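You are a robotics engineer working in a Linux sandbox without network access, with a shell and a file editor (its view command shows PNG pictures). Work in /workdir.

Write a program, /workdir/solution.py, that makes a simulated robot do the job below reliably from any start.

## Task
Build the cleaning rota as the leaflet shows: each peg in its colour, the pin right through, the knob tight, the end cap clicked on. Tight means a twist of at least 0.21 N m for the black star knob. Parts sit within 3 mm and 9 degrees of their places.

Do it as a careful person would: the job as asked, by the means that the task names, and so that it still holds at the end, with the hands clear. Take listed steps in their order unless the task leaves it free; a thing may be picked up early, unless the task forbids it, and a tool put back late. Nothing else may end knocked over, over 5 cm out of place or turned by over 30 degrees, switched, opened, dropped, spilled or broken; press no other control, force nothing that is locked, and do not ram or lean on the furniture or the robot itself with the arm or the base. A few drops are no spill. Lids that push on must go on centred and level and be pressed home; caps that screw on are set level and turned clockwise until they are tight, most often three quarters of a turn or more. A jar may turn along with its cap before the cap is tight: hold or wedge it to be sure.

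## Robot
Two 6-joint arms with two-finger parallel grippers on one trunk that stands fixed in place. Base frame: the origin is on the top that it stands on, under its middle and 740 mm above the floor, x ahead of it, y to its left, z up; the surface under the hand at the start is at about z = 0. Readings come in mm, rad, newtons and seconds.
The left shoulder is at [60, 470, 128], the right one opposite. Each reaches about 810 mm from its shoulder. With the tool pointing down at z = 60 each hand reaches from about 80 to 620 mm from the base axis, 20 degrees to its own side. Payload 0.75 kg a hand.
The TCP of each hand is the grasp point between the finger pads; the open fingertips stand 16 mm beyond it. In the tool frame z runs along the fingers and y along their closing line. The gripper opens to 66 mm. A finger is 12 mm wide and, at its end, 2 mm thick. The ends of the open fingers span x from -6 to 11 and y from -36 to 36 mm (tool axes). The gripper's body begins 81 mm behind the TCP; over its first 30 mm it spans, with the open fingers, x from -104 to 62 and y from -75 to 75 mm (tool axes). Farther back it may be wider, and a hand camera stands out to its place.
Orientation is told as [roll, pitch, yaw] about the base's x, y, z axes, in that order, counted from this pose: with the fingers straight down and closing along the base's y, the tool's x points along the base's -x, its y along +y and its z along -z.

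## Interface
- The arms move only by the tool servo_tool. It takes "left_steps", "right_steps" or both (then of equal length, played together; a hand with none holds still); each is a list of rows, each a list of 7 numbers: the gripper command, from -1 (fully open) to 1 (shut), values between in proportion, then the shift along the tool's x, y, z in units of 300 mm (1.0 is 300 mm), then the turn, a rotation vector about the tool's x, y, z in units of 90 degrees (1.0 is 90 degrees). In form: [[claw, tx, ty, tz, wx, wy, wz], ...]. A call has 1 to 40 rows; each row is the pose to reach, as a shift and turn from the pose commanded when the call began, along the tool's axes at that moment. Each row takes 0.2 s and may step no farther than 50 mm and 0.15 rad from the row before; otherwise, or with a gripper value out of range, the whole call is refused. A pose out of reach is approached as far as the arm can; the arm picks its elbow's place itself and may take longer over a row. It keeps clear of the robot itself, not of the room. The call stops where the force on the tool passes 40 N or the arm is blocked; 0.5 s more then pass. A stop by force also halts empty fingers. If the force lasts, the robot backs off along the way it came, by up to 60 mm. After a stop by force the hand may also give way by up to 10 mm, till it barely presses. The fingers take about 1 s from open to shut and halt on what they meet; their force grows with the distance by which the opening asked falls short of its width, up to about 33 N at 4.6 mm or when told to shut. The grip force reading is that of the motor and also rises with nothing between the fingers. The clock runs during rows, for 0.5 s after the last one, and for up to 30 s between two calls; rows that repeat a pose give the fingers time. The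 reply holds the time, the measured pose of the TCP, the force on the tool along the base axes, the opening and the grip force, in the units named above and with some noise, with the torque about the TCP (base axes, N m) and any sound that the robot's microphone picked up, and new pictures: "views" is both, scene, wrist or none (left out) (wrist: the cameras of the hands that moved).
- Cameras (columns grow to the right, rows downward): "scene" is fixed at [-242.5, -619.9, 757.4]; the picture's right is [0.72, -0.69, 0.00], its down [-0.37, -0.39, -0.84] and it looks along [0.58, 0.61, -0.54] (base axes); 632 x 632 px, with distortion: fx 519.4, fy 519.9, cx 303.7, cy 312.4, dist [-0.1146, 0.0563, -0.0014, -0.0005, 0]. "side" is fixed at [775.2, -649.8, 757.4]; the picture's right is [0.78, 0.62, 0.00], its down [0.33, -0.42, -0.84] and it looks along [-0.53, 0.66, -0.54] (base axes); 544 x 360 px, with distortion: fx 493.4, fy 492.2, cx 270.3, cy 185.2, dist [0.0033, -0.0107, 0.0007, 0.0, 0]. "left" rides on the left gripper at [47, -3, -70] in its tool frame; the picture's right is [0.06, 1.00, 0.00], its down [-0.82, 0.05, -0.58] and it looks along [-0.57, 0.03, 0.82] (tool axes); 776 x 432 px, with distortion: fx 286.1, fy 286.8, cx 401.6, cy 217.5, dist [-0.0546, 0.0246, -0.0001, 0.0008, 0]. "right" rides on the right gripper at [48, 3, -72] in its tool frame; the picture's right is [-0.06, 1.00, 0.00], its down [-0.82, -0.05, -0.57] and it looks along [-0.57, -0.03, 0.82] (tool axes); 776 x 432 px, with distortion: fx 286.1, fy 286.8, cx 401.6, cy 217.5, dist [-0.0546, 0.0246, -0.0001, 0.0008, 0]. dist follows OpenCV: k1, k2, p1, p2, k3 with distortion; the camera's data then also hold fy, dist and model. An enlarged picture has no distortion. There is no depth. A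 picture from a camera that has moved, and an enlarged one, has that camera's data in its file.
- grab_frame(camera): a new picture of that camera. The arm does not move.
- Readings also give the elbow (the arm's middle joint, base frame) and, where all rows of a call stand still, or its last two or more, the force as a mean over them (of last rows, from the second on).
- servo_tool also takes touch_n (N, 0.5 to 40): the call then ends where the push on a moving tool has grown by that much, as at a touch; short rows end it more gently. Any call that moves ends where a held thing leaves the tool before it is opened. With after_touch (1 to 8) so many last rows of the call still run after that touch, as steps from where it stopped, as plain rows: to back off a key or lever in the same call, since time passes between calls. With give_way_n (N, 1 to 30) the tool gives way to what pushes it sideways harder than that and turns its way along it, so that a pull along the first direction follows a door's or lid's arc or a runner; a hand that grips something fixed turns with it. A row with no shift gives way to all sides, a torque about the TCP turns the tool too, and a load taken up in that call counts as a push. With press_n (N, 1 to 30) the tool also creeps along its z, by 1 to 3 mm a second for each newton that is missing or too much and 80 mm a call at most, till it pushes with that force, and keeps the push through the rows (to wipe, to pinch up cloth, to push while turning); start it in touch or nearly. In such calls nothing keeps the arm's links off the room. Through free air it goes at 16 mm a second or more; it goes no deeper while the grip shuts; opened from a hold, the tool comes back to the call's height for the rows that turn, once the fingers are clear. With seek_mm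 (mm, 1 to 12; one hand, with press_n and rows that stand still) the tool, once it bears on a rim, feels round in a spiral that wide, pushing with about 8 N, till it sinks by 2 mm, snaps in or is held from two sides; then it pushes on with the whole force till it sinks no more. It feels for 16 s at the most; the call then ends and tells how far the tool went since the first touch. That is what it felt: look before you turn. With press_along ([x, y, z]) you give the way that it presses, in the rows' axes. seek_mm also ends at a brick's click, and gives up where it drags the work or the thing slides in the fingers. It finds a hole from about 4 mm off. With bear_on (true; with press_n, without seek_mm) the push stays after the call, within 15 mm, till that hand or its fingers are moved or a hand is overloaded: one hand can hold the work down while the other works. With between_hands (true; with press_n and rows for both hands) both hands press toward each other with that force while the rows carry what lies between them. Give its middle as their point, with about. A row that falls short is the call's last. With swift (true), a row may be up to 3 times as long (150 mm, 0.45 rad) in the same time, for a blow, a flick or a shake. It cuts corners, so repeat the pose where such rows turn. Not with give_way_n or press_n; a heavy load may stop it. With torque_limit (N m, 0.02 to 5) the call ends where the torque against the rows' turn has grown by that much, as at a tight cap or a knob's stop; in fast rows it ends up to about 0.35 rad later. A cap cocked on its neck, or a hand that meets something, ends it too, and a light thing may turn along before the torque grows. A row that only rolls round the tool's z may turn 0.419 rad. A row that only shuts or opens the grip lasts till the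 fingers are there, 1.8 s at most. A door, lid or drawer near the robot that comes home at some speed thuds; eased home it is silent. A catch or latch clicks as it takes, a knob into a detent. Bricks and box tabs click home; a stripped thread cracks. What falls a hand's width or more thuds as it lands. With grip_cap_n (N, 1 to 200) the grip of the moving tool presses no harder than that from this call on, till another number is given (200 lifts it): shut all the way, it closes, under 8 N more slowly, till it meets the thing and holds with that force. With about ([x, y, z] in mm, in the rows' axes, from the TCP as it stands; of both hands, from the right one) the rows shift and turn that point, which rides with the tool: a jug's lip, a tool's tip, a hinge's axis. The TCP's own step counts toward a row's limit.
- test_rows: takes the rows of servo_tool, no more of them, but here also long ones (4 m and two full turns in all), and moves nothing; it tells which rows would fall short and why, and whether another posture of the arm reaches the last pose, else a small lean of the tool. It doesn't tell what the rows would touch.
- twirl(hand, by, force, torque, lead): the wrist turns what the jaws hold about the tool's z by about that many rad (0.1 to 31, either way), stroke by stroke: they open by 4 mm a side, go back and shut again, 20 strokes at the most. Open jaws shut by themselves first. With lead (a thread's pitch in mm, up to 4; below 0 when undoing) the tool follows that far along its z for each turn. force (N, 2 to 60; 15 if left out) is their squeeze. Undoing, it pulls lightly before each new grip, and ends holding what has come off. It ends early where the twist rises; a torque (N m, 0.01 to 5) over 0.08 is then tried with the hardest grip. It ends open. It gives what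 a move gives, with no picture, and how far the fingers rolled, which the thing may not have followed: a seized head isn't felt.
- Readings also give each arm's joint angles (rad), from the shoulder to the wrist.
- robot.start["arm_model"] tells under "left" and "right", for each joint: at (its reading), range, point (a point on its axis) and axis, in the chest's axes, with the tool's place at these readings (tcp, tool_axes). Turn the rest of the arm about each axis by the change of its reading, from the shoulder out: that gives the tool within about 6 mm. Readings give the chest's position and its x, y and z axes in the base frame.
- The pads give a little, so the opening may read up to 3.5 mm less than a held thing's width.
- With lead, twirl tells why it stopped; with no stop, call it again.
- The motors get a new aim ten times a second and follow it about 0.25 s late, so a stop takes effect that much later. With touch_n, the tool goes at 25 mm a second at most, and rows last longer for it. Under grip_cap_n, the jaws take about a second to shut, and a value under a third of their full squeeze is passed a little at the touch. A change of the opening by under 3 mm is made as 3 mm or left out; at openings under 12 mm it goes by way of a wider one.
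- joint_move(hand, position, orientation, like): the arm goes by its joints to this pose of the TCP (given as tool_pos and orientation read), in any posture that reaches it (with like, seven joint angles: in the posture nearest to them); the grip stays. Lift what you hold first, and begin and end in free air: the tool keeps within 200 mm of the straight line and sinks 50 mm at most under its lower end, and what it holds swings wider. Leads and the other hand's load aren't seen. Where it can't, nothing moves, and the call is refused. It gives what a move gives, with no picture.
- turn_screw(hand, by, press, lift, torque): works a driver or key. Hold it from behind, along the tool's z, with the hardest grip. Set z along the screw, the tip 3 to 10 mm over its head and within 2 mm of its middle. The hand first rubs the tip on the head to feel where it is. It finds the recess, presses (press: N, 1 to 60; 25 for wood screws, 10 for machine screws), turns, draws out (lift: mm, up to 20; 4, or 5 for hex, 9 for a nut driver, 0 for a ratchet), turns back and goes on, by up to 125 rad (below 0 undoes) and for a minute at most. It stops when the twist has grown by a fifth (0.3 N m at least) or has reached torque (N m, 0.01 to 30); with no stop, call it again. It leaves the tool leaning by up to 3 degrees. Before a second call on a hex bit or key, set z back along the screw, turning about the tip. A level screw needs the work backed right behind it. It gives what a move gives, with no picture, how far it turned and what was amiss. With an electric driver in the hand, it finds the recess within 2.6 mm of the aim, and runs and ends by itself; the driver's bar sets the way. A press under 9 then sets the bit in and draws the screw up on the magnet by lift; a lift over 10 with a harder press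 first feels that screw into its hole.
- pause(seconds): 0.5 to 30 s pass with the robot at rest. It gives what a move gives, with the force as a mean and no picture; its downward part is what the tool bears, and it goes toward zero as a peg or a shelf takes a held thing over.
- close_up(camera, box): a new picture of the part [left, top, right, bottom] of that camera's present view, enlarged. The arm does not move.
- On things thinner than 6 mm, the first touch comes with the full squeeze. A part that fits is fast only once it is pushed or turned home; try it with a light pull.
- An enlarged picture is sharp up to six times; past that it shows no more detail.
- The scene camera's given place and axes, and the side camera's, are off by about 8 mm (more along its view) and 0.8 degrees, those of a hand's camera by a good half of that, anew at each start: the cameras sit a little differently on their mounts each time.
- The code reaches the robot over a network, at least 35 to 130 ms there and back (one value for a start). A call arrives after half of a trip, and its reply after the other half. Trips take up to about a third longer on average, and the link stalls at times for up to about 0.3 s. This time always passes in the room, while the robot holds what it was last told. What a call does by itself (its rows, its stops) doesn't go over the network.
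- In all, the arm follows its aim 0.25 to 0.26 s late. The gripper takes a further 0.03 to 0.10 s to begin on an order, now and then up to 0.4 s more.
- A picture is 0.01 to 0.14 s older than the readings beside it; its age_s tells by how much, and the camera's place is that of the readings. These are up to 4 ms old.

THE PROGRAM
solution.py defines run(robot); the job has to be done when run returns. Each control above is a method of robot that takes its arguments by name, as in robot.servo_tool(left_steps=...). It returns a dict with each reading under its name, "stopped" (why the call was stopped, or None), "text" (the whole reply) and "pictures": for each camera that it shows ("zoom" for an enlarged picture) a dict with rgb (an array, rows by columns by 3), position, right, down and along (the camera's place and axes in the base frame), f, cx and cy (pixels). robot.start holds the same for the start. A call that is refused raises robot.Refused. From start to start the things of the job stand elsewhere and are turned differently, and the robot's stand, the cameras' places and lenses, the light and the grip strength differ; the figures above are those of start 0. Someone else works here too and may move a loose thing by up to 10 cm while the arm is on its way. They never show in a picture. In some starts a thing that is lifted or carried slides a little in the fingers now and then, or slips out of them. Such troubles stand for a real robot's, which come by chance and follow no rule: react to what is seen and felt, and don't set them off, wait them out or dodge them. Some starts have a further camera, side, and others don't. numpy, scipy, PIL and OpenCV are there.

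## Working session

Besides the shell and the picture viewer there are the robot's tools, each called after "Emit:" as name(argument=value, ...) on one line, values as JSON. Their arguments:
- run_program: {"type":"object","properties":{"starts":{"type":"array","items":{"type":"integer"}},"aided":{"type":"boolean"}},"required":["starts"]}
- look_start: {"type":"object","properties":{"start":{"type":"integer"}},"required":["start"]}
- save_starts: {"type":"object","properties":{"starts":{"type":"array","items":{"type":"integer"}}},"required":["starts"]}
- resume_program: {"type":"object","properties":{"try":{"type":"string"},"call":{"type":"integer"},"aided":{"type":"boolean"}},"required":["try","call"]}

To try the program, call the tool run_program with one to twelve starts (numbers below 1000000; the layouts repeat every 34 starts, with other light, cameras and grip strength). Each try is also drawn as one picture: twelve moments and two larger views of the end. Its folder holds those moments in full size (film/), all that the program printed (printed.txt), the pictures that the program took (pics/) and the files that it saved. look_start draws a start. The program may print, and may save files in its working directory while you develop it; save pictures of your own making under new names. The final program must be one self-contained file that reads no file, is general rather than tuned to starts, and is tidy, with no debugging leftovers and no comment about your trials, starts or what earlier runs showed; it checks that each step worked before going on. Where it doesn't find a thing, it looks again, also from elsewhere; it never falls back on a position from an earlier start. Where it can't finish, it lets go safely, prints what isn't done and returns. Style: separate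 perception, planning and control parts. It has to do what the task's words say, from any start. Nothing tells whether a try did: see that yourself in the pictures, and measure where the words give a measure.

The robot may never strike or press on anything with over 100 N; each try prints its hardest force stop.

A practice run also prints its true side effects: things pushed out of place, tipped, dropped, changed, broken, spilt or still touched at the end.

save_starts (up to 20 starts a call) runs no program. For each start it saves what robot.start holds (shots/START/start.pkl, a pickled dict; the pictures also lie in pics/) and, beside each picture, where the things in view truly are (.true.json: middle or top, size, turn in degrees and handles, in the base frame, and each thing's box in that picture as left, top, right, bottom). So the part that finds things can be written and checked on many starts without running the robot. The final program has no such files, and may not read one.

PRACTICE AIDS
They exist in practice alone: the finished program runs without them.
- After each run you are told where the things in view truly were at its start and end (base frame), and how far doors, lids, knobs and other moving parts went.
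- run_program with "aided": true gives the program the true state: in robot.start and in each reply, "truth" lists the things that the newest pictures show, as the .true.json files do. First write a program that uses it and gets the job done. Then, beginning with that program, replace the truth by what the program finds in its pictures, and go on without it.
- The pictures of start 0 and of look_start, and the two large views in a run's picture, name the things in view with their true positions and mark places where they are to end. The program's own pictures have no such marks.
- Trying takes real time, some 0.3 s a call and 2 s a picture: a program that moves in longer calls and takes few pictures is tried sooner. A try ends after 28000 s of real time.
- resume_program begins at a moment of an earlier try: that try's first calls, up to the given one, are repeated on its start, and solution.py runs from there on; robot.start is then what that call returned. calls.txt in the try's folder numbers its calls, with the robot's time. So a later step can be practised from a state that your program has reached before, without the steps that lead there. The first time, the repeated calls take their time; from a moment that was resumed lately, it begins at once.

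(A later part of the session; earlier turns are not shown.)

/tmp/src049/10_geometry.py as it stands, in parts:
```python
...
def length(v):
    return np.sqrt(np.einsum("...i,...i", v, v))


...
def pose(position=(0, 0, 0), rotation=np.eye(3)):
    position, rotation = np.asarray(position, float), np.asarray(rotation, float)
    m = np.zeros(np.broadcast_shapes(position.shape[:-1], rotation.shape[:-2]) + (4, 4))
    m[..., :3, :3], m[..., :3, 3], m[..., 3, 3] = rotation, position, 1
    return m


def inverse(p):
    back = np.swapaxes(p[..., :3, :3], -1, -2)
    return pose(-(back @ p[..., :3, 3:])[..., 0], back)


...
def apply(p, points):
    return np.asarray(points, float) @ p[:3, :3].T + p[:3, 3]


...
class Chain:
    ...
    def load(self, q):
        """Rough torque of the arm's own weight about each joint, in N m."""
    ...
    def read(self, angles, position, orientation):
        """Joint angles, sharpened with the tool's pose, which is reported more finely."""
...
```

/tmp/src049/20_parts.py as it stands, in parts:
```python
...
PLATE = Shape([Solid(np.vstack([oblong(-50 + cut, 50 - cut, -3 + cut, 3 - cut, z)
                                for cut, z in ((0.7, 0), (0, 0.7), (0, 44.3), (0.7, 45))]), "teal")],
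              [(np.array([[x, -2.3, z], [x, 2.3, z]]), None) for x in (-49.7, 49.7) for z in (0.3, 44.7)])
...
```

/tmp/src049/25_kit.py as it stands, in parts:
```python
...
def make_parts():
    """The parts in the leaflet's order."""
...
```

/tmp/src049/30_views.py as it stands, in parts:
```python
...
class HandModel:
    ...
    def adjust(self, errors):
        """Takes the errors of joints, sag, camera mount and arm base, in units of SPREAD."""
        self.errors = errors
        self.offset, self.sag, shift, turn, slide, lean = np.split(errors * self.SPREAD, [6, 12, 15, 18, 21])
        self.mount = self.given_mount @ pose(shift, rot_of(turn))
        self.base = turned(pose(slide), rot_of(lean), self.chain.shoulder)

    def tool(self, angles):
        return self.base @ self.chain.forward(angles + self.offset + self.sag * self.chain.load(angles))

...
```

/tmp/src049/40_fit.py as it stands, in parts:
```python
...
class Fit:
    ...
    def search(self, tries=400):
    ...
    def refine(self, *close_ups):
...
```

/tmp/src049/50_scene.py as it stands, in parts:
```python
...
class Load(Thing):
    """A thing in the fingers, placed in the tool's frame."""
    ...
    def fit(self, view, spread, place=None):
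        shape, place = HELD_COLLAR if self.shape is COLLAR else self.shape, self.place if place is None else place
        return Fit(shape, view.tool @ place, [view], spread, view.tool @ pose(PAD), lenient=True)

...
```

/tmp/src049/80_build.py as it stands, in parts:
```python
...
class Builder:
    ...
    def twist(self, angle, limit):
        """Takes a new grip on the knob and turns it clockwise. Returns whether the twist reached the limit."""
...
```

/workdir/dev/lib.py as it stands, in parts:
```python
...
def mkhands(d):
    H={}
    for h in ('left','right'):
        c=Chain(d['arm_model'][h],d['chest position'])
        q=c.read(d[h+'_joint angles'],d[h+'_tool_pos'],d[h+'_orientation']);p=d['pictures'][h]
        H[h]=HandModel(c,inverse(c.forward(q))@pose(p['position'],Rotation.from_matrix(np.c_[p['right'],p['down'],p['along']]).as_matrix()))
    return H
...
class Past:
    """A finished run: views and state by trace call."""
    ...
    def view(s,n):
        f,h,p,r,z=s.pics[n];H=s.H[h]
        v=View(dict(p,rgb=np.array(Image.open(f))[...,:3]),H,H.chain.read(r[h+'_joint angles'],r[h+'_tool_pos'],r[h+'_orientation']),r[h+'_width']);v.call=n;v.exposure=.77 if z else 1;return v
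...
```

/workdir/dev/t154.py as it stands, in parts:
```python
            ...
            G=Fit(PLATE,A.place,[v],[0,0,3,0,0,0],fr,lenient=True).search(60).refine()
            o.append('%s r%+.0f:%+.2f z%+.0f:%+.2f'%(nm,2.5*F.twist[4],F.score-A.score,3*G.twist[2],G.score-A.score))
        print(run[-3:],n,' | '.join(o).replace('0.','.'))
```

View /tmp/a.png

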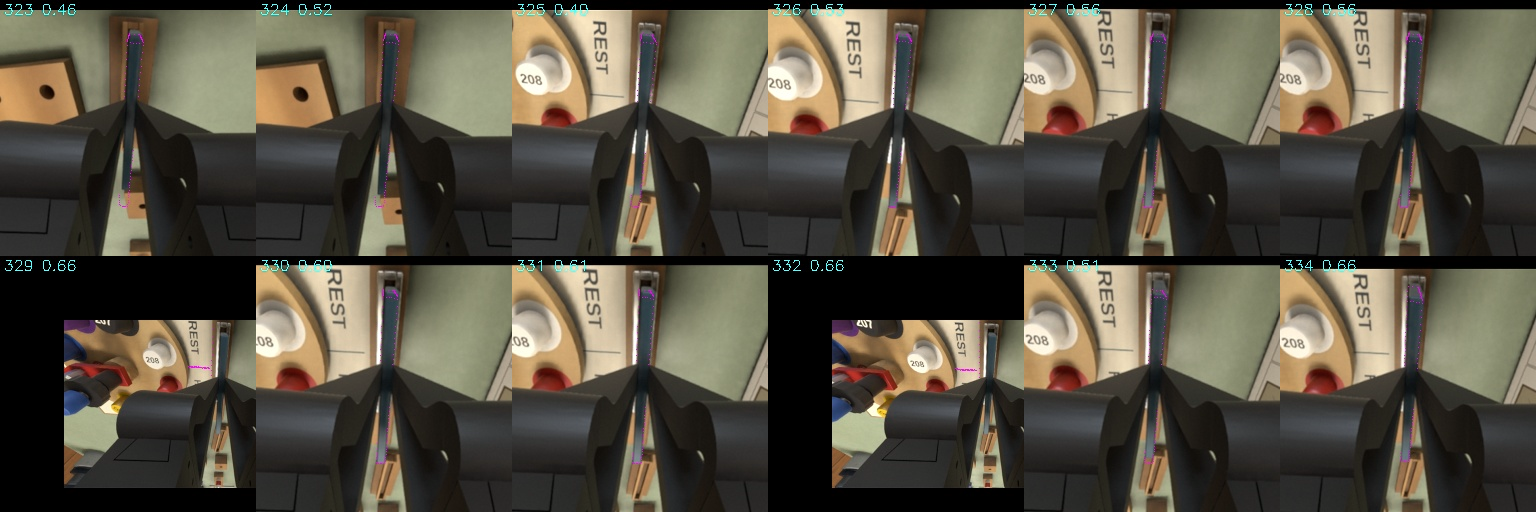

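```bash
cd /workdir/dev; for r in ../runs/049*; do echo "== $r"; awk '/PLATE/{f=1} f' $r/trace.txt | grep -E "down (12|9.5|5.2|1.0)|SLID|BALK|track plate" | cut -c1-100 | head -9; done; echo; for r in ../runs/04[6-8]*; do awk '/PLATE/{f=1} f' $r/trace.txt | grep "track plate" | tail -2 | grep -o "s0\.[0-9]* v[0-9.]*" | tr '\n' ' '; echo -n "| "; done; H="16.8 14 12 9.5 5.2 1.0" python3 t147.py 049_start228 | cut -c1-220
```

```text
== ../runs/049_start204
819   track plate  #346 s0.71 v0.82 [-0.8 0.2 0.1 0 0 0]
837   down 12 -0.33 0.11 -0.16 2.9
838   down 9.5 -0.32 0.90 -0.43 4.7
839   down 5.2 0.59 1.46 1.26 -1.5
840   down 1.0 0.58 -0.16 0.68 -0.8
843   track plate  #355 s0.43 v0.82 [-0.4 -0.6 -1.4 -0.8 -0.5 0.6]
852   track plate  #372 s0.81 v0.67 [-0.2 0.4 1.2 0.4 0.2 -0.7]
== ../runs/049_start210
1016   track plate  #392 s0.65 v0.58 [-0.1 0.4 0.3 0 0 0.1]
1035   down 12 -0.46 0.53 -2.16 6.4
1035 BALK
1047   down 12 -0.33 0.32 -0.34 4.4
1048   down 9.5 0.11 -2.14 1.54 2.4
1049   down 5.2 -0.99 -0.84 -0.52 4.5
1050   down 1.0 -0.28 0.37 0.07 3.5
1053   track plate  #407 s0.62 v0.57 [0 -0.2 -0.7 -0.9 0.4 -0.1]
1061   track plate  #424 s0.74 v0.69 [0.0 0.4 0.6 -0.7 0.1 0.2]
== ../runs/049_start213
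975   track plate  #411 s0.76 v0.89 [0.1 -0.8 0 0 0 -0.2]
1019   down 12 0.03 -0.52 0.29 3.5
1020   down 9.5 0.81 -1.84 1.69 1.1
1021   down 5.2 -0.18 -0.26 0.47 5.0
1022   down 1.0 -0.02 0.23 1.84 2.6
1025   track plate  #432 s0.63 v0.57 [-0.1 0.1 -1.2 -0.1 -0.2 0.5]
1033   track plate  #449 s0.71 v0.78 [0.3 0.6 0.7 -0.1 0.1 -0.1]
== ../runs/049_start214
905   track plate  #389 s0.75 v0.58 [0.3 -0.1 0.1 0 0 0.1]
925   down 12 -0.04 0.01 -0.57 3.4
926   down 9.5 -0.18 -0.89 1.21 1.2
927   down 5.2 -0.31 -0.85 1.38 3.7
928   down 1.0 -0.12 0.78 0.72 2.0
931   track plate  #398 s0.73 v0.57 [0.6 -0.1 -0.3 -1.0 1.1 -0.1]
939   track plate  #415 s0.71 v0.60 [0 0.2 -0.1 -0.4 -0.2 0.7]
== ../runs/049_start216
866   track plate  #358 s0.70 v0.58 [0.2 -0.1 0 0 0 0.1]
883   down 12 -0.47 0.40 -1.19 5.6
884   down 9.5 -2.65 -0.16 -3.46 4.3
884 BALK
898   down 12 -0.02 0.63 -1.17 4.4
899   down 9.5 0.00 -1.30 0.12 2.6
900   down 5.2 -0.85 -0.31 -0.30 4.1
901   down 1.0 -0.65 0.43 -0.99 4.4
904   track plate  #373 s0.62 v0.57 [-0.4 -0.3 -1.8 -0.1 -0.9 -0.1]
== ../runs/049_start225
796   track plate  #360 s0.68 v0.82 [-0.3 -0.3 -0.2 0 0 0]
828   down 12 -0.33 -0.11 -0.32 4.4
829   down 9.5 0.02 0.98 -0.22 4.4
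830   down 5.2 0.18 1.38 -0.25 4.8
831   down 1.0 0.02 -0.13 0.62 -0.7
834   track plate  #375 s0.53 v0.83 [-0.6 -0.4 0 -0.2 1.1 0.2]
843   track plate  #392 s0.85 v0.61 [-0.4 0.2 -0.1 -0.1 -0.7 0.2]
== ../runs/049_start228
745   track plate  #322 s0.75 v0.82 [-0.7 -0.2 -0.2 0 0 -0.1]
752   held #323 s0.46 v0.65 [0 -0.7 0 -1.1 0 0.2] SLID #324 s0.52 v0.66 [0.0 0 4.0 0 0 0]
754   held #325 s0.40 v0.66 [0.0 0.3 0 0.5 0 0.3] SLID #326 s0.53 v0.65 [0.0 0 10.2 0 0 0]
766   down 12 -1.28 0.90 -1.22 6.9
767   down 9.5 -1.05 5.75 -1.53 8.3
768   down 5.2 -0.11 5.88 -4.28 10.9
768 BALK
771   held #333 s0.51 v0.61 [0 0.1 0 0.4 0 0.4] SLID #334 s0.66 v0.61 [0.0 0 0 0 4.3 0]
783   down 12 -0.93 0.25 -0.81 6.7

s0.72 v0.57 s0.75 v0.81 | s0.47 v0.84 s0.80 v0.96 | s0.73 v0.55 s0.81 v0.59 | s0.62 v0.57 s0.71 v0.80 | s0.69 v0.57 s0.78 v0.58 | s0.63 v0.84 s0.86 v1.08 | s0.77 v0.57 s0.79 v0.59 | s0.53 v0.55 s0.78 v1.12 | s0.69 v0.57 s0.77 v0.67 | s0.60 v0.56 s0.82 v1.04 | s0.80 v0.57 s0.78 v0.69 | s0.44 v0.83 s0.82 v1.01 | s0.67 v0.57 s0.76 v0.79 | s0.61 v0.83 s0.85 v0.88 | s0.70 v0.56 s0.80 v0.68 | | s0.78 v0.57 s0.87 v1.08 | | s0.47 v0.55 s0.84 v0.59 | s0.57 v0.82 s0.72 v0.65 | s0.67 v0.55 s0.72 v0.81 | == 049_start228
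743 PLATE left 0.0
 SLID SLID
 764 16.8 bel  -0.2  0.2 16.2 t 5.5 | first   1.1  0.7 30.3 t 5.5 | true   0.9  0.1 17.0 t6
 765   14 bel  -0.2  1.0 14.1 t 5.6 | first   1.1  1.4 28.2 t 5.6 | true   1.0  1.1 15.0 t6
 766   12 bel  -0.9  1.3 13.1 t 5.6 | first   0.4  1.6 27.2 t 5.6 | true   1.0  1.1 14.0 t5
 767  9.5 bel  -1.9  1.2 10.9 t 5.8 | first  -0.5  1.5 25.0 t 5.8 | true   1.0  1.1 11.0 t2
 768  5.2 bel  -2.5  0.2  9.5 t 4.7 | first  -1.4  0.5 23.6 t 4.7 | true  -0.0  1.2 10.0 t0 B SLID
 781 16.8 bel  -0.3  1.0 16.2 t 5.6 | first   0.6  1.7 31.4 t 9.9 | true   1.0  2.1 17.0 t6
 782   14 bel  -0.1  0.8 13.4 t 5.6 | first   0.7  1.4 28.6 t 9.9 | true   1.0  2.1 15.0 t6
 783   12 bel  -0.3  1.5 12.7 t 5.6 | first   0.5  2.1 27.9 t 9.9 | true   1.0  2.1 14.0 t5
 784  9.5 bel  -1.5  1.4 11.2 t 6.0 | first  -0.6  1.9 26.4 t10.3 | true   0.0  2.2 12.0 t4
 785  5.2 bel  -2.3  1.9  9.0 t 4.9 | first  -1.7  2.2 24.2 t 9.2 | true   0.0  2.2 10.0 t3 B
 795 16.8 bel  -0.7 -0.3 16.4 t 5.5 | first   0.1  0.8 31.6 t 9.8 | true   2.0  1.1 17.0 t4
 796   14 bel   0.1 -0.8 13.3 t 5.5 | first   0.8  0.2 28.5 t 9.8 | true   2.0  1.1 14.0 t5
 797   12 bel   0.1 -0.6 11.1 t 5.7 | first   1.0  0.4 26.3 t10.0 | true   3.0  1.0 11.0 t5
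 798  9.5 bel   0.6 -0.4 10.2 t 5.9 | first   1.5  0.5 25.4 t10.2 | true   3.0  1.0 10.0 t5
 799  5.2 bel   0.4  0.7  8.7 t 4.5 | first   1.0  1.5 23.9 t 8.8 | true   3.0  2.0 10.0 t4 B SLID
 817 16.8 bel   0.5  2.1 16.4 t 5.6 | first   1.0  4.1 32.6 t13.2 | true   1.3  7.1 18.0 t12
 818   14 bel   0.3  1.2 12.7 t 5.7 | first   0.8  3.1 28.9 t13.2 | true   1.2  6.1 14.0 t12
 819   12 bel   0.3  1.8 12.0 t 5.7 | first   0.9  3.6 28.3 t13.3 | true   1.2  6.1 14.0 t13
 820  9.5 bel   4.3  2.2  8.1 t 5.6 | first   4.8  3.9 24.4 t13.1 | true   5.3  6.9 10.0 t13
 821  5.2 bel   4.2  1.9  5.2 t 4.2 | first   4.2  3.6 21.5 t11.8 | true   5.3  6.9  7.0 t13
 822  1.0 bel   0.6  2.7  0.3 t 0.0 | first  -0.5  4.5 16.5 t 7.7 | true   1.3  7.1  2.0 t13
```

```bash
cd /workdir/dev; cat ../src/70_arm.py; python3 - <<'E'
from lib import *
P=Past('049_start228')
for n in range(748,760):
    nm,kw,r,_=P.L[n];T={t['name']:t for t in r.get('truth',[])}
    print(n,nm,r.get('left_tool_pos'),r.get('left_width'),r.get('left_finger_force'),r.get('left_ft_force'),r.get('stopped'),T.get('title plate',{}).get('centre'),T.get('title plate',{}).get('tilt'))
E
```

```text
# ======================================================================================
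# Control: one arm
# ======================================================================================

def reachable(angles):
    if not np.isfinite(angles).all():
        raise Setback("the pose is out of reach")
    return np.asarray(angles)


class Arm:
    """Drives one arm. Each joint sags under its load and trails its aim by a band of friction; the arm
    keeps track of where in that band each joint stands (slack) and aims past the goal accordingly."""

    WIDE = 66.0

    def __init__(self, robot, side):
        self.robot, self.side, self.sounds = robot, side, ""
        self.chain = Chain(robot.start["arm_model"][side], robot.start["chest position"])
        self.note(robot.start)
        picture = robot.start["pictures"][side]
        axes = Rotation.from_matrix(np.c_[picture["right"], picture["down"], picture["along"]])
        camera = pose(picture["position"], axes.as_matrix())
        self.hand = HandModel(self.chain, inverse(self.chain.forward(self.angles)) @ camera)
        self.aim, self.slack, self.asked_opening = self.aim_for(self.angles), np.zeros(6), self.WIDE
        self.lack, self.glides = np.zeros(6), 0

    def note(self, reply):
        self.reply = reply  # DEV
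        self.opening, self.push = reply[self.side + "_width"], reply[self.side + "_ft_force"][2]
        self.sounds += str(reply.get("heard") or "")
        self.angles = self.chain.read(*(reply[f"{self.side}_{key}"]
                                        for key in ("joint angles", "tool_pos", "orientation")))

    @property
    def tool(self):
        return self.hand.tool(self.angles)

    def band(self, angles):
        by_load = np.array([0, 1.4, 1.3, 0, 1.15, 0]) * abs(self.chain.load(angles))
        return 1e-3 * (np.array([2.2, 2, 1.85, 2.5, 2.9, 2.3]) + by_load)

    def aim_for(self, angles, slack=0.0):
        """What to aim at so that the joints come to rest at these angles."""
        return angles - 1e-3 * np.array([0, 2.4, 1.8, 3, 6, 0]) * self.chain.load(angles) + slack * self.band(angles)

    def rows(self, aims):
        steps = inverse(self.chain.forward(self.aim)) @ self.chain.forward(np.array(aims))
        claw = np.full(len(aims), 1 - 2 * min(self.asked_opening / self.WIDE, 1))
        return np.c_[claw, steps[:, :3, 3] / 300, vector_of(steps[:, :3, :3]) / (np.pi / 2)].round(7).tolist()

    def send(self, control, aims, **arguments):
        """Gives the robot an order that leads through these aims. Returns whether a torque limit ended it."""
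        try:
            reply = control(**arguments)
        except self.robot.Refused as refusal:
            raise Setback(refusal) from refusal
        self.note(reply)
        if stop := reply["stopped"] or "the arm fell short" * ("out of reach" in reply["text"]):
            TRACE("STOP", stop)  # DEV
            self.aim, self.slack = self.aim_for(self.angles), np.zeros(6)
            if "torque_limit" in arguments and "torque" in stop:
                return True
            raise Setback(stop)
        for aim in aims:
            self.aim, self.slack = aim, np.clip(self.slack + (aim - self.aim) / self.band(aim), -1, 1)
        return False

    def play(self, aims, **options):
        """Sends the arm through these joint aims, one to a row. Returns whether a torque limit ended it."""
        batches = np.split(reachable(aims), range(20, len(aims), 20))
        return any(self.send(self.robot.servo_tool, batch, **{self.side + "_steps": self.rows(batch)}, **options)
                   for batch in batches)

    def glide(self, tool, point):
        """One short step down, made by the joints, which ends more exactly than a row. An order that
        turns the tool scatters more, so the later steps only bring one point of the tool to its place.
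        From step to step, the arm learns what its aims lack."""
        def eased(new, old):
            return new if turns else shifted(old, apply(new, point) - apply(old, point))

        def outcome():
            pull = self.chain.solve(order) - self.lack - self.aim_for(self.angles)
            return self.angles + pull - np.clip(pull, -band, band)

        turns = self.glides < 3 or length(vector_of(tool[:3, :3] @ self.tool[:3, :3].T)) > 0.02
        goal, ahead = reachable(self.hand.solve(shifted(eased(tool, self.tool), np.outer([0, -20], UP))))
        slack, band = np.clip((ahead - self.angles) / 1.2e-3, -1, 1), self.band(goal)
        order = eased(self.chain.forward(self.aim_for(goal, slack) + self.lack), self.chain.forward(self.aim))
        for _ in range(2):
            order = shifted(order, 0.7 * (apply(tool, point) - apply(self.hand.tool(outcome()), point)))
        aim, expected, like = reachable(self.chain.solve(order)), outcome(), np.zeros(7)
        like[Chain.JOINTS] = aim * self.chain.sign
        self.send(self.robot.joint_move, [aim], hand=self.side, position=order[:3, 3].tolist(), like=like.tolist(),
                  orientation=Rotation.from_matrix(order[:3, :3] @ TOOL_DOWN).as_euler("xyz").tolist())
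        self.glides += 1
        self.lack += (expected - self.angles) / min(self.glides, 8)

    def look(self):
        reply = self.robot.servo_tool(**{self.side + "_steps": self.rows([self.aim])}, views="wrist")
        self.note(reply)
        return View(reply["pictures"][self.side], self.hand, self.angles, self.opening)

    def close_up(self, view, point):
        """An enlarged view of what the latest view shows round a point."""
        half = view.size // 6
        middle = view.project(point).clip(half, view.size - half).astype(int)
        left, top, right, bottom = box = np.r_[middle - half, middle + half].tolist()
        picture = self.robot.close_up(camera=self.side, box=box)["pictures"]["zoom"]
        enlarged = View(picture, self.hand, self.angles, self.opening)
        enlarged.exposure = enlarged.rgb.mean() / view.rgb[top:bottom, left:right].mean()
        return enlarged

    def set_fingers(self, opening):
        self.asked_opening = opening
        self.play([self.aim] * 2)

    def ease(self):
        """Stops pressing on whatever the hand touches."""
        self.play([self.aim_for(self.angles)] * 2)
        self.slack = np.zeros(6)

    def roll(self, angle, sink=0.0, **options):
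        """Turns the last joint, while the tool sinks by so much."""
        change = np.linalg.solve(self.chain.jacobian(self.angles), [0, 0, -sink, 0, 0, 0]) + [0, 0, 0, 0, 0, angle]
        return self.play(self.aim + np.outer(np.linspace(0.05, 1, 20), change), **options)

    def travel(self, route):
        """Follows straight lines between joint waypoints through free air, easing in and out."""
        path = [self.angles]
        for goal in reachable(route):
            tools = self.chain.forward(np.linspace(path[-1], goal, 11))
            steps = inverse(tools[:-1]) @ tools[1:]
            count = 10 * max(length(steps[:, :3, 3]).max() / 34, length(vector_of(steps[:, :3, :3])).max() / 0.105)
            path += list(np.linspace(path[-1], goal, int(count) + 2)[1:])
        path = [(2 * path[0] + path[1]) / 3, *path[1:-1], (path[-2] + 3 * path[-1]) / 4, path[-1], path[-1]]
        last, way, slack, aims = self.angles, np.zeros(6), self.slack, []
        for angles in path:
            moves = abs(angles - last) > 1e-3
            way, last = np.where(moves, np.sign(angles - last), way), np.where(moves, angles, last)
            slack = np.clip(slack + way, -1, 1)
            aims.append(self.aim_for(last, slack))
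        self.play(aims)
        self.aim, self.lack, self.glides = self.aim_for(self.angles, self.slack), np.zeros(6), 0

    def straight(self, shift, point, count):
        """Poses to aim at, none of them turned, that move a point of the tool in equal steps."""
        angles, slack, goals = self.angles, self.slack, [self.chain.forward(self.aim)]
        for _ in range(count):
            band, jacobian = self.band(angles), self.chain.jacobian(angles, point)
            per_mm, order = np.linalg.inv(jacobian)[:, :3], np.zeros(3)
            for _ in range(40):
                pull = slack * band + per_mm @ order
                moved = pull - np.clip(pull, -band, band)
                order += 0.7 * (self.hand.as_read(shift) / count - jacobian[:3] @ moved)
            angles, slack = angles + moved, (pull - moved) / band
            goals.append(shifted(goals[-1], order))
        return goals

    def slide(self, shift, point=PAD, step=12.0):
        """Moves a point of the tool along a straight line, as far as the arm reaches."""
        start, *goals = self.straight(shift, point, int(length(shift) / step) + 1)
        # The motors ignore a row of about a millimetre, so a small one goes by a detour.
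        order = (goals[-1] - start)[:3, 3]
        detour = [shifted(start, -1.4 * unit(order))] if length(order) < 1.4 else []
        aims = [aim for aim in self.chain.solve(np.array(detour + goals)) if self.chain.stretch(aim) < 0.997]
        if aims:
            self.play(aims + aims[-1:])

    def approach(self, point, target):
        """Slides a point of the tool slowly to a target. A sideways miss as small as the arm's own
        scatter is corrected only in part. Returns what is left to go."""
        miss = target - apply(self.tool, point)
        share = 1 - 0.2 / (0.2 + length(miss[:2]) ** 2)
        self.slide(miss * [share, share, 1], point, 4)
        return target - apply(self.tool, point)
748 servo_tool [438.2, 154.3, 55.1] 15.0 0.1 [0.8, -0.5, 4.1] None [437.0, 149.0, 31.0] 0
749 servo_tool [437.5, 153.8, 49.1] 15.0 0.0 [0.1, 0.0, 3.7] None [437.0, 149.0, 31.0] 0
750 servo_tool [437.5, 153.7, 48.6] 4.8 33.1 [-2.3, 2.6, 4.5] None [436.0, 149.0, 31.0] 0
751 servo_tool [439.3, 152.2, 83.3] 4.8 33.1 [1.9, -1.5, -6.7] None [437.0, 150.0, 52.0] 2
752 servo_tool [439.4, 152.1, 83.6] 4.8 32.6 [0.8, -1.8, -6.1] None [438.0, 150.0, 52.0] 2
753 servo_tool [439.1, 360.1, 95.9] 4.8 33.2 [0.5, 0.3, 4.5] None [438.0, 352.0, 64.0] 1
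754 servo_tool [439.0, 360.2, 95.7] 4.8 33.0 [0.4, 0.5, 4.1] None [437.0, 352.0, 64.0] 1
755 servo_tool [441.8, 357.9, 109.7] 4.8 32.4 [-5.4, 2.2, -4.2] None [440.0, 350.0, 78.0] 2
756 servo_tool [440.6, 362.1, 101.1] 4.8 33.2 [-3.4, -0.4, 1.0] None [439.0, 351.0, 71.0] 6
757 servo_tool [440.6, 362.2, 100.9] 4.8 32.9 [-2.5, 0.1, 1.5] None [439.0, 351.0, 71.0] 6
758 joint_move [439.5, 364.0, 98.8] 4.8 33.6 [0.2, -1.1, 5.1] None [438.0, 352.0, 69.0] 6
759 joint_move [439.1, 363.2, 94.9] 4.8 32.7 [-1.8, 1.2, 2.8] None [437.0, 352.0, 65.0] 6
```

```bash
cd /workdir/dev; cat slides.py; python3 slides.py $(cd ../runs; ls -d 039* 040* 041* 046* 047* 048* 049*) 2>&1 | cut -c1-300 | tail -50
```

```text
from lib import *
for run in sys.argv[1:]:
    L=pickle.load(open(f'/workdir/runs/{run}/log.pkl','rb'));H=mkhands(L[0][2]);S=pickle.load(open(f'/workdir/runs/{run}/state.pkl','rb'));S.pop('maps')
    for h,(e,t) in zip(H.values(),S[max(S)]['hands']): h.adjust(e)
    cur=None;out=[];n=0
    for c in sorted(S):
        s=S[c];r=L[c][2];side=('left','right')[s['arm']]
        if not s['load']: cur=None;continue
        if side+'_tool_pos' not in r: continue
        name=s['load'][0];t=[t for t in r.get('truth',[]) if t['name'].replace(' room','').endswith(name)]
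        if not t: continue
        T=H[side].tool(H[side].chain.read(r[side+'_joint angles'],r[side+'_tool_pos'],r[side+'_orientation']));p=np.array(t[0]['centre'],float)
        if cur is None: cur=s['load'][1];sh=[q for q in make_parts() if q.name==name][0].shape;last=None;n+=1
        P=T@cur;e=np.r_[p-apply(P,sh.middle),t[0]['tilt']-np.degrees(np.arccos(P[2,2].clip(-1,1)))]
        if last is not None and (length((e-last)[:3])>2.6 or abs(e-last)[3]>3): out.append('%d %s %s'%(c,name[:6],(e-last).round().astype(int)))
        last=e
    print(run,n,'holds:','; '.join(out))
039_start21 16 holds: 191 pin [-4  2 -1 -1]; 223 white  [-3  0 -1  0]; 262 green  [-3  1 -1  0]; 341 blue p [-2 -1 -1 -1]
039_start23 16 holds: 597 collar [ 0  1  1 -4]; 599 collar [ 1  0  1 -4]; 795 plate [ 1  1 -2  0]
039_start24 16 holds: 60 spacer [ 4 -1  0  1]; 95 disc [-4  0  0  0]; 130 pointe [-4  1  0  1]; 162 pin [-1  4  1  0]; 181 pin [ 3 -1 -1  0]; 212 white  [4 0 0 0]; 252 green  [ 4  0 -1 -4]; 291 red pe [ 2 -3  1 -1]; 329 blue p [ 4  2 -1  0]; 369 black  [3 0 0 0]; 558 purple [ 4 -1  0  0]; 605 collar
039_start25 17 holds: 
039_start26 21 holds: 62 spacer [ 3 -1 -1  0]; 462 black  [ 1  2 -1  0]; 551 orange [3 1 0 0]; 714 knob [0 0 0 5]; 718 knob [ 0  0  0 -6]; 870 plate [ 2  0  2 -1]; 884 plate [ 0 -1  2  3]
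Traceback (most recent call last):
  File "/workdir/dev/slides.py", line 3, in <module>
    L=pickle.load(open(f'/workdir/runs/{run}/log.pkl','rb'));H=mkhands(L[0][2]);S=pickle.load(open(f'/workdir/runs/{run}/state.pkl','rb'));S.pop('maps')
                                                                                              ~~~~^^^^^^^^^^^^^^^^^^^^^^^^^^^^^^^^^^^^^^^
FileNotFoundError: [Errno 2] No such file or directory: '/workdir/runs/039_start28/state.pkl'
```

```bash
cd /workdir/dev; cat > t157.py <<'E'
from lib import *
# real slides in the fingers: jumps of the true middle in the tool frame
tot=0
for d in sorted(glob.glob('/workdir/runs/0[345]*/state.pkl')):
    run=d.split('/')[-2]
    if run<'033': continue
    L=pickle.load(open(f'/workdir/runs/{run}/log.pkl','rb'));H=mkhands(L[0][2]);S=pickle.load(open(d,'rb'));S.pop('maps')
    if not S: continue
    for h,(e,t) in zip(H.values(),S[max(S)]['hands']): h.adjust(e)
    cur=None;out=[]
    for c in sorted(S):
        s=S[c];r=L[c][2];side=('left','right')[s['arm']]
        if not s['load']: cur=None;continue
        if side+'_tool_pos' not in r: continue
        name=s['load'][0];t=[t for t in r.get('truth',[]) if t['name'].replace(' room','').endswith(name)]
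        if not t: continue
        T=H[side].tool(H[side].chain.read(r[side+'_joint angles'],r[side+'_tool_pos'],r[side+'_orientation']));p=np.array(t[0]['centre'],float)
        if cur is None: cur=s['load'][1];sh=[q for q in make_parts() if q.name==name][0].shape;last=None;tot+=1;c0=c
        P=T@cur;e=p-apply(P,sh.middle)
        if last is not None and (e-last)[2]<-2.6: out.append('+%d %s %s'%(c-c0,name[:6],(e-last).round().astype(int)))
        last=e
    if out: print(run,'; '.join(out))
print(tot)
E
python3 t157.py 2>&1 | cut -c1-260
```

```text
033_start29 +3 pin [ 1  2 -3]
037_start14 +1 plate [  0   2 -16]
038_start11 +1 blue p [ 6 -2 -9]
041_start65 +3 pointe [ 1 -1 -4]
045_start99 +3 plate [ 1  0 -3]; +18 plate [ 0  0 -3]
047_start137 +6 purple [ 0  0 -3]
047_start144 +4 disc [ 0  0 -9]
048_start173 +1 pin [-13  32 -34]
048_start184 +12 red pe [-1  0 -3]
048_start200 +1 white  [ 0  0 -3]
049_start216 +3 pointe [ 0  0 -3]; +1 green  [ 0 -1 -3]
049_start228 +1 plate [  0   2 -14]
1066
```

```bash
cd /workdir/dev; cat ev.py | head -50; cat > t158.py <<'E'
from lib import *
import collections
# things that jump while no hand is near
n=0
for d in sorted(glob.glob('/workdir/runs/0[345]*/log.pkl')):
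    run=d.split('/')[-2]
    if run<'030' or run[:3] in ('032','034','035','036','042','043','044','045'): continue
    L=pickle.load(open(d,'rb'));last={};out=[];near={};n+=1
    for c,(nm,kw,r,_) in enumerate(L):
        if 'left_tool_pos' not in r: continue
        for k,t in last.items():
            near[k]=min(near[k],*[length(np.array(r[h+'_tool_pos'])-t['centre']) for h in ('left','right')])
        for t in r.get('truth',[]):
            k=t['name']
            if k in last and length(np.subtract(t['centre'],last[k]['centre']))>12 and near[k]>75 and not 35<last[k]['centre'][2]<45: out.append('%d %s %d t%d>%d'%(c,k.replace(' room',''),length(np.subtract(t['centre'],last[k]['centre'])),last[k]['tilt'],t['tilt']))
            last[k]=t;near[k]=min(length(np.array(r[h+'_tool_pos'])-t['centre']) for h in ('left','right'))
    if out: print(run[:3]+run[9:],'; '.join(out)[:110],end=' | ')
print(n)
E
python3 t158.py
```

```text
import sys,pickle,re,numpy as np
def short(n):
    w=n.split();return w[0] if 'room' in n else w[-1]
for run in sys.argv[1:]:
    L=pickle.load(open(f'/workdir/runs/{run}/log.pkl','rb'));T={}
    for l in open(f'/workdir/runs/{run}/trace.txt'):
        m=re.match(r'(\d+) ([A-Z].*)',l)
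        if m: T.setdefault(int(m[1]),[]).append(m[2])
    last={};cur='';print('==',run,end='');prev=''
    for n,(name,kw,r,tag) in enumerate(L):
        o=[]
        for t in r.get('truth',[]):
            k=short(t['name']);v=np.r_[t['centre'],t['yaw'],t['tilt']]
            if k in last and k!=cur:
                d=v-last[k][1];d[3]=(d[3]+180)%360-180
                if abs(d[:3]).max()>(2.5 if k in('disc','board') else 5) or (k in('disc','board') and abs(d[3])>1.5): o.append('%s(%d) %s'%(k,n-last[k][0],' '.join('%d'%x for x in d)))
                elif k in('disc','board'): last[k]=(n,last[k][1]);continue
            last[k]=(n,v)
        if o:
            h='right' if 'right_steps' in kw or kw.get('hand')=='right' else 'left'
            print('\n   %d [%s z%.0f w%.0f]'%(n,h[0],r[h+'_tool_pos'][2],r[h+'_width']),'; '.join(o),end='');prev='e'
        for s in T.get(n,[]):
            w=s.split()
            if w[0]=='BALK': print(' B%d'%n,end='')
            elif 'torque grew' in s or s.endswith('snap'): print(' T' if w[0]=='STOP' else ' snap',end='')
            elif w[0] in('SETBACK','STOP','SOUND','CRASH','END') or 'UNCONF' in s:
                print('\n%d %s'%(n,s[:75]),end='');prev='e'
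                if w[0]=='SETBACK': cur=''
            elif w[0]!='SURVEY':
                cur=w[0].lower();w=[x for x in w if x!='PEG']
                if prev=='p' and abs(float(w[2]))<20 and cur not in('knob','plate','cap'): print(' '+cur[:2],end='');continue
                print(('\n' if prev!='p' else ' | ')+'%d %s %s%.0f%s'%(n,cur,w[1][0].upper(),float(w[2]),'>'*('relay' in s)),end='');prev='p'
    print()
0301 656 purple peg 13 t46>9 | 03017 51 rota board 30 t0>0 | 0302 457 red peg 240 t31>90; 457 white peg 31 t6>90 | 0304 298 white peg 30 t57>91; 431 green peg 259 t9>102; 432 green peg 181 t102>90; 433 green peg 728 t90>127; 434 g | 03112 425 red peg 89 t76>90; 425 blue peg 113 t9>92; 426 blue peg 71 t92>90; 427 blue peg 24 t90>90; 570 yellow peg  | 0312 463 yellow peg 34 t90>90 | 03310 601 green peg 39 t93>90; 602 red peg 51 t28>90; 603 white peg 112 t90>90; 604 white peg 72 t90>90; 605 white p | 03313 468 red peg 86 t132>90; 468 blue peg 194 t135>90; 468 white peg 46 t104>90; 469 red peg 82 t90>86; 469 green p | 0337 370 green peg 176 t105>90; 371 green peg 39 t90>90 | 0338 575 black star knob 31 t0>0 | 0376 222 white peg 14 t132>90 | 03811 461 red peg 19 t4>89; 462 red peg 42 t89>90; 463 blue peg 25 t49>90 | 03816 344 red peg 18 t146>90; 627 green peg 50 t48>110; 1007 red peg 52 t3>89; 1008 red peg 100 t89>90; 1008 black p | 03819 766 orange peg 35 t19>90; 766 yellow peg 36 t85>91 | 04031 879 red peg 61 t176>90; 879 white peg 125 t90>90; 880 white peg 56 t90>90 | 046113 371 white peg 15 t133>90 | 046133 685 yellow peg 79 t80>90; 685 green peg 85 t92>90 | 04695 772 purple peg 17 t89>90 | 048184 346 green peg 41 t85>90 | 048193 779 orange peg 817 t94>103; 780 orange peg 291 t103>90; 781 orange peg 15 t90>90 | 048195 686 orange peg 92 t116>90 | 049210 298 green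 peg 38 t73>90 | 049213 209 yellow peg 34 t0>90 | 82
```

```bash
cd /workdir/runs; ls -d 037* 038* 039* 040* 041* 046* 047* 048* 049* | wc -l; cat 037*/trace.txt 038*/trace.txt 039*/trace.txt 040*/trace.txt 041*/trace.txt 046*/trace.txt 047*/trace.txt 048*/trace.txt 049*/trace.txt 2>/dev/null | grep SETBACK | sed -E 's/^[0-9]+ SETBACK //; s/^[a-z]+ peg/peg/' | cut -c1-70 | sort | uniq -c | sort -rn; cd ../dev; python3 ev.py 049_start204 049_start210 049_start213 | cut -c1-200
```

```text
63
     28 peg it is not where it was 
      9 peg it is not in its place, or has jolted others out of theirs 
      6 plate it does not go in 
      6 pin the fingers cannot get at it
      5 knob it is not in its place, or has jolted others out of theirs 
      4 plate not everything has stayed in its place 
      4 plate it is not to be seen 
      4 peg the fingers cannot get at it 
      4 peg something is in the way of the fingers 
      4 board there is no free way
      4 board the pose is out of reach 
      2 pointer the fingers missed it 
      2 pin the fingers missed it
      2 pin something is in the way of the fingers 
      2 peg there is no free way 
      2 peg the arm fell short 
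      2 peg something lies where it was to be put 
      2 peg it does not go in 
      2 collar it is not where it was 
      1 pointer the fingers missed it
      1 plate it is not in its place, or has jolted others out of theirs 
      1 pin the pose is out of reach 
      1 pin the fingers missed it 
      1 pin the fingers cannot get at it 
      1 pin stopped in row 6 (right hand): the force on the tool passed its li
      1 pin stopped in row 4 (right hand): the held thing left the tool; the c
      1 pin stopped in row 4 (left hand): the held thing left the tool; the co
      1 pin it is not where it was 
      1 pin it is not where it was
      1 peg there is no free way
      1 peg no grip on it suits its place 
      1 peg it is not where it was
      1 disc stopped in row 8 (left hand): the held thing left the tool; the c
      1 collar it does not go in 
      1 cap it is not where it was 
== 049_start204
50 spacer L0 di po | 156 pin R-87> | 177 pin L53 wh gr re bl bl ye or pu co | 581 knob L0 T T T | 711 cap L0
714 SETBACK cap it is not where it was 
775 cap L0 snap | 817 plate L0
854 END cpu 72 mem 392
== 049_start210
50 spacer L28 di po | 160 pin R87> | 183 pin L53 B210 wh wh gr
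298 SETBACK green peg it is not where it was 
359 green R-87> | 379 green L53> gr re re bl bl bl bl ye or or pu co co | 843 knob R45 T T T | 967 cap L0 snap | 1013 plate L45 B1035
1063 END cpu 110 mem 430
== 049_start213
50 spacer L28 di po | 157 pin R53 wh
   209 [r z256 w29] yellow(1) 33 -7 -9 -20 90
210 white L0 gr gr re re bl bl bl ye
488 SETBACK yellow peg it is not where it was 
551 yellow R53> ye or or pu co co | 789 knob L15
   874 [l z101 w27] disc(1) -1 3 0 -1 0
   884 [l z99 w27] board(1) -3 2 0 0 0 T T T
917 cap L0 snap | 972 plate L37
1035 END cpu 100 mem 414
```

```bash
cd /workdir/dev; cat resume.py; cat trace.py | head -90; grep -n "def RESUME" -A25 xlib.py | head -60
```

```text
import sys,pickle,zlib,base64
R={}
for a in sys.argv[1:]:
    run,call,*s=a.split(':');call=int(call)
    S=pickle.load(open(f'/workdir/runs/{run}/state.pkl','rb'));maps=S.pop('maps');L=pickle.load(open(f'/workdir/runs/{run}/log.pkl','rb'));r=L[call][2]
    R[(*r['left_tool_pos'],*r['right_tool_pos'],r['t'])]=base64.b64encode(zlib.compress(pickle.dumps(dict(state=S[call],maps=maps,start=L[0][2],survey=bool(s)))))
    print(a,[l.strip() for l in open(f'/workdir/runs/{run}/calls.txt') if l[0].isdigit() and abs(float(l.split()[1])-r['t'])<.06])
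open('/workdir/dev/res.py','w').write('_RESUME = %r\n'%R)

import pickle as _pk, time as _tm, traceback as _tb, os as _os, resource as _rs
from PIL import Image as _Im
TAG = ['']
_T = open('trace.txt', 'w'); _N = [0]; _ST = {}; _FITS = []
def _draw(fit, v, size=256):
    m = apply(fit.place, fit.shape.middle); c = v.project(m); r = min(330, max(20, 1.5*fit.shape.radius*v.focal[0]/max(v.depth(m), 30))); k = size/2/r
    c = np.clip(c, [r*.5, r*.5], v.size-r*.5)
    im = cv2.warpAffine(v.rgb, np.array([[k, 0, size/2-k*c[0]], [0, k, size/2-k*c[1]]]), (size, size), flags=cv2.INTER_CUBIC)
    for p in v.project(Outline(fit.shape, fit.place, v, fit.screens).points): cv2.circle(im, tuple(int(a) for a in np.rint((p-c)*k+size/2)), 0 if k < 1.5 else 1, (255, 0, 255), -1)
    return im
def _fmt(a):
    if isinstance(a, Fit):
        _N[0] += 1
        if a.views:
            im = _draw(a, a.views[-1]); cv2.putText(im, '%d %.2f' % (_N[0], a.score), (3, 14), 0, 0.5, (0, 255, 255)); _FITS.append((_N[0], cv2.imencode('.jpg', im)[1], a.guess, a.place, [getattr(v, 'call', 0) for v in a.views]))
        return '#%d s%.2f v%.2f' % (_N[0], a.score, a.seen)
    if isinstance(a, (float, np.floating)): return '%.1f' % a
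    if isinstance(a, np.ndarray): return '['+' '.join('%.1f' % x for x in a.ravel()).replace('-0.0', '0').replace(' 0.0', ' 0')+']'
    return str(a)
def TRACE(*a): _T.write('%d %s\n' % (len(LOG.log)-1, ' '.join(map(_fmt, a)))); _T.flush()
def _plain(th): return [s.corners for s in th.shape.solids], th.place
def STATE(b):
    sc = b.scene
    _ST[len(LOG.log)-1] = _pk.loads(_pk.dumps(dict(call=len(LOG.log)-1, arm=b.arms.index(b.arm),
        arms=[dict(aim=a.aim, slack=a.slack, asked_opening=a.asked_opening) for a in b.arms],
        load=b.load and (b.held.name, b.load.place), hands=[(h.errors, getattr(h, 'table', None)) for h in b.hands],
        parts={p.name: {k: v for k, v in vars(p).items() if k in ('place', 'score', 'built', 'done', 'handled', 'refuted', 'setbacks', 'clicked')} for p in sc.parts+sc.holders+[sc.board]},
        fixed=[_plain(t) for t in sc.fixed], clutter=[_plain(t) for t in sc.clutter])))
    _ST['maps'] = sc.bare, sc.tidy
    return 't%.0f cpu%.0f' % (b.arm.reply['t'], _tm.process_time())
def RESUME(b):
    if _RES is None: return False
    S, maps = _RES['state'], _RES['maps']; sc = b.scene
    for a, d, (e, t) in zip(b.arms, S['arms'], S['hands']): a.note(LOG.now); vars(a).update(d); a.hand.adjust(e); a.hand.table = t
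    b.arm = b.arms[S['arm']]
    for p in sc.parts+sc.holders+[sc.board]: vars(p).update(S['parts'][p.name])
    sc.fixed, sc.clutter = ([Thing(Shape([Solid(c) for c in cs]), pl) for cs, pl in S[k]] for k in ('fixed', 'clutter'))
    if S.get('load'): b.held = sc.named[S['load'][0]]; b.load = Load(b.held.shape, S['load'][1]); b.span = b.held.width
    b.calibrated = True; b.surveys = 1
    if not _RES.get('survey'):
        def skip():
            del b.survey, b.free_hand
            if b.held: b.insert(b.held)
        b.survey = skip; b.free_hand = lambda: None
    sc.foreign = Votes.footprint([t.shape.corners for t in sc.clutter if t.middle[1] < -120])
    sc.bare, sc.tidy = (m.astype(float) for m in maps)
    return True
_B = []; _bi = Builder.__init__
def _binit(s, *a): _bi(s, *a); _B.append(s)
Builder.__init__ = _binit
_vi = View.__init__
def _vinit(s, *a): _vi(s, *a); s.call = len(LOG.log)-1
View.__init__ = _vinit
class _Log:
    def __init__(s, robot):
        s._r = robot; s.now = s.start = robot.start; s.Refused = robot.Refused
        if _RES: s.start = _RES['start']
        s.log = [('start', {}, s._strip(s.start), '')]
    def _strip(s, r):
        d = {k: v for k, v in r.items() if k != 'pictures'}
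        d['pictures'] = {c: {k: v for k, v in p.items() if k != 'rgb'} for c, p in r.get('pictures', {}).items()}
        d['wall'] = _tm.time(); d['cpu'] = _tm.process_time()
        return d
    def __getattr__(s, name):
        f = getattr(s._r, name)
        def g(**kw):
            if _B: STATE(_B[0])
            r = f(**kw); s.log.append((name, kw, s._strip(r), TAG[0]))
            for k in r:
                if 'sound' in k or 'hear' in k: TRACE('SOUND', r[k])
            return r
        return g
_run = run
def run(robot):
    global LOG, _RES
    _RES = None
    if robot.start['t'] > 1:
        import base64, zlib
        _RES = _pk.loads(zlib.decompress(base64.b64decode(_RESUME[min(_RESUME, key=lambda k: length(np.subtract(k, [*robot.start["left_tool_pos"], *robot.start["right_tool_pos"], robot.start["t"]])))])))
    LOG = _Log(robot)
    try: _run(LOG)
    except Exception: print(_tb.format_exc()[-400:]); TRACE('CRASH', _tb.format_exc())
    finally:
        TRACE('END cpu %.0f mem %d' % (_tm.process_time(), _rs.getrusage(0).ru_maxrss/1024))
        _pk.dump(LOG.log, open('log.pkl', 'wb')); _ST['maps'] = [m.astype(np.float16) for m in _ST['maps']]; _pk.dump(_ST, open('state.pkl', 'wb')); _pk.dump(_FITS, open('fits.pkl', 'wb'))
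```

```bash
cd /workdir/dev; cat > t159.py <<'E'
from lib import *
# plate: z-slide search with a wide spread; belief raised by 0 / 7 / 13 mm
for run in sys.argv[1:]:
    P=Past(run);k_=0
    for t in P.T:
        n=int(t[0])
        if t[1]=='PLATE': k_=0
        S=P.S.get(n)
        if t[1]!='held' or not S or not S['load'] or S['load'][0]!='plate' : continue
        k_+=1
        if k_==1: first=next(P.S[k]['load'][1] for k in range(n-3,n+1) if k in P.S and P.S[k]['load'])
        if k_>3: continue
        v=P.view(n-P.pics[n][4]);o=[]
        for dz in (0,7,13):
            ld=Load(PLATE,pose([0,0,-dz])@first);A=ld.fit(v,[0,.5,0,.7,0,.7]).refine();pl=inverse(v.tool)@A.place
            F=ld.fit(v,[0,0,0,0,2.5,0],pl).search(60).refine();G=ld.fit(v,[0,0,5,0,0,0],pl).search(100).refine()
            o.append('r%+.0f:%+.2f z%+.0f:%+.2f'%(2.5*F.twist[4],F.score-A.score,5*G.twist[2],G.score-A.score))
        print(run[-3:],n,' | '.join(o).replace('0.','.'),end='\n' if k_>1 else '   ##\n')
E
python3 t159.py $(cd ../runs; ls -d 049*) 048_start173 048_start185 048_start195 048_start198 048_start200
```

```text
204 826 r-0:+.00 z-0:+.00 | r-2:+.05 z+7:+.22 | r+3:+.03 z+4:+.07   ##
204 828 r-0:-.00 z-0:-.02 | r-2:+.05 z+7:+.30 | r-7:+.08 z+13:+.28
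204 833 r-0:-.02 z-0:-.02 | r-1:+.05 z+7:+.11 | r+2:+.05 z+13:+.27
210 1024 r+0:-.00 z+0:+.02 | r+0:+.01 z+1:+.02 | r-0:+.00 z-0:+.00   ##
210 1026 r+1:+.04 z+0:+.01 | r-0:-.01 z-1:-.01 | r+11:+.13 z+13:+.15
210 1031 r+1:+.03 z+0:+.02 | r+0:-.01 z+1:+.03 | r+1:+.01 z+11:+.10
213 983 r-0:+.00 z-0:+.01 | r+2:+.04 z+7:+.31 | r-2:+.00 z+13:+.17   ##
213 985 r-1:-.02 z-0:-.01 | r+2:+.02 z+7:+.23 | r-1:-.01 z+13:+.26
213 990 r-0:+.01 z-0:+.00 | r+7:+.12 z+9:+.21 | r-1:-.01 z+9:+.13
214 913 r+0:+.01 z+0:+.00 | r+0:+.01 z+1:-.00 | r+0:+.01 z+0:+.01   ##
214 915 r+0:+.00 z+0:+.00 | r+0:+.01 z+1:+.03 | r-0:-.00 z+7:+.00
214 920 r+0:+.01 z+0:+.01 | r+4:+.04 z+2:+.07 | r+10:+.11 z+13:+.21
216 872 r+0:-.00 z-0:+.04 | r+0:-.00 z+2:+.06 | r-0:-.00 z+13:+.12   ##
216 874 r+2:+.03 z+1:+.01 | r+0:+.00 z+6:+.07 | r+0:+.01 z+12:+.05
216 879 r+2:+.02 z+2:+.04 | r+8:+.05 z+6:+.13 | r+7:+.05 z+12:+.25
225 803 r+0:+.03 z+0:+.02 | r-0:-.01 z+7:+.33 | r-1:+.01 z+13:+.39   ##
225 805 r+0:+.03 z+0:+.03 | r-0:-.00 z+7:+.29 | r-1:+.00 z+13:+.32
225 810 r+0:+.03 z+0:+.03 | r-0:+.01 z+2:+.06 | r-1:+.02 z+13:+.34
228 752 r+1:+.01 z+4:+.06 | r-10:-.08 z+13:+.20 | r-7:-.07 z+20:+.18   ##
228 754 r+1:-.02 z+14:+.22 | r+1:-.01 z+0:+.01 | r-4:-.05 z+4:+.01
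228 757 r-12:+.04 z+4:+.05 | r-8:+.15 z-3:+.03 | r+3:+.03 z+3:+.02
173 876 r-0:+.03 z-0:+.02 | r-1:-.00 z+7:+.23 | r+2:+.01 z+13:+.29   ##
173 878 r-0:+.02 z-0:+.02 | r-1:-.01 z+7:+.23 | r-4:+.03 z+13:+.37
173 883 r-0:+.01 z-0:+.02 | r-2:+.04 z+7:+.15 | r-2:+.03 z+13:+.35
185 960 r+1:+.04 z+0:+.05 | r-2:+.00 z+7:+.12 | r+1:+.01 z+1:+.01   ##
185 963 r+0:+.03 z+0:+.02 | r+5:+.06 z+7:+.14 | r+2:-.00 z+13:+.26
185 968 r+0:+.03 z+0:+.02 | r-2:+.02 z+7:+.17 | r-0:-.00 z+11:+.11
195 1013 r+0:-.01 z+0:-.00 | r-2:+.02 z+7:+.19 | r-1:+.02 z+13:+.16   ##
195 1015 r-0:-.00 z+0:+.00 | r-2:+.04 z+7:+.12 | r-2:+.06 z+1:+.01
195 1020 r-0:-.00 z-0:-.00 | r+7:+.17 z+7:+.29 | r-2:+.08 z+2:+.01
198 832 r-0:+.01 z-0:+.00 | r+3:+.05 z+7:+.10 | r+0:+.03 z+5:+.04   ##
198 835 r+1:+.05 z-1:+.02 | r-2:+.03 z+6:+.08 | r-4:+.07 z+3:+.07
198 853 r+1:+.02 z+1:+.06 | r-2:-.00 z+0:+.01 | r+0:+.01 z+14:+.34   ##
198 856 r+1:+.03 z+1:+.03 | r-8:+.06 z+11:+.17 | r-1:+.08 z+14:+.14
198 861 r+1:+.01 z+1:+.01 | r+0:-.00 z+10:+.17 | r-2:+.07 z+6:+.12
198 1082 r+0:+.02 z+0:+.03 | r-1:+.05 z-0:-.01 | r-0:+.00 z+13:+.36   ##
198 1084 r+0:+.01 z+0:+.01 | r-1:+.03 z+0:+.02 | r-2:+.02 z+13:+.36
198 1089 r+0:+.03 z+0:-.00 | r-1:+.02 z+16:+.24 | r-0:+.01 z+1:+.02
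200 1048 r+0:+.04 z+0:+.05 | r-1:+.01 z+7:+.07 | r-3:+.05 z+13:+.33   ##
200 1051 r+0:+.04 z+1:+.04 | r+0:+.01 z+1:+.01 | r-2:+.00 z+13:+.25
200 1070 r+0:+.04 z+0:+.03 | r-0:+.02 z+1:+.00 | r-4:+.06 z+4:+.07   ##
200 1072 r+0:+.04 z+0:+.03 | r-5:+.06 z+7:+.25 | r-2:+.04 z+0:+.04
200 1077 r+0:+.02 z+0:+.03 | r+4:+.11 z+7:+.24 | r-2:+.10 z+13:+.27
200 1273 r-0:+.04 z-0:+.00 | r+0:-.00 z+7:+.24 | r-2:+.05 z+3:+.04   ##
200 1275 r-0:+.02 z-0:+.02 | r+7:+.18 z+7:+.22 | r+1:+.09 z+1:+.07
200 1280 r-0:+.02 z-1:+.02 | r+3:+.12 z+6:+.28 | r-3:+.04 z+13:+.24
200 1535 r-0:-.01 z-0:+.00 | r+7:+.17 z+7:+.22 | r+0:-.00 z+13:+.11   ##
200 1537 r-0:+.01 z-0:+.02 | r+7:+.18 z+7:+.24 | r-2:+.08 z+13:+.18
200 1542 r-0:+.00 z-0:+.01 | r-2:+.01 z+7:+.20 | r+2:+.06 z+4:+.10
```

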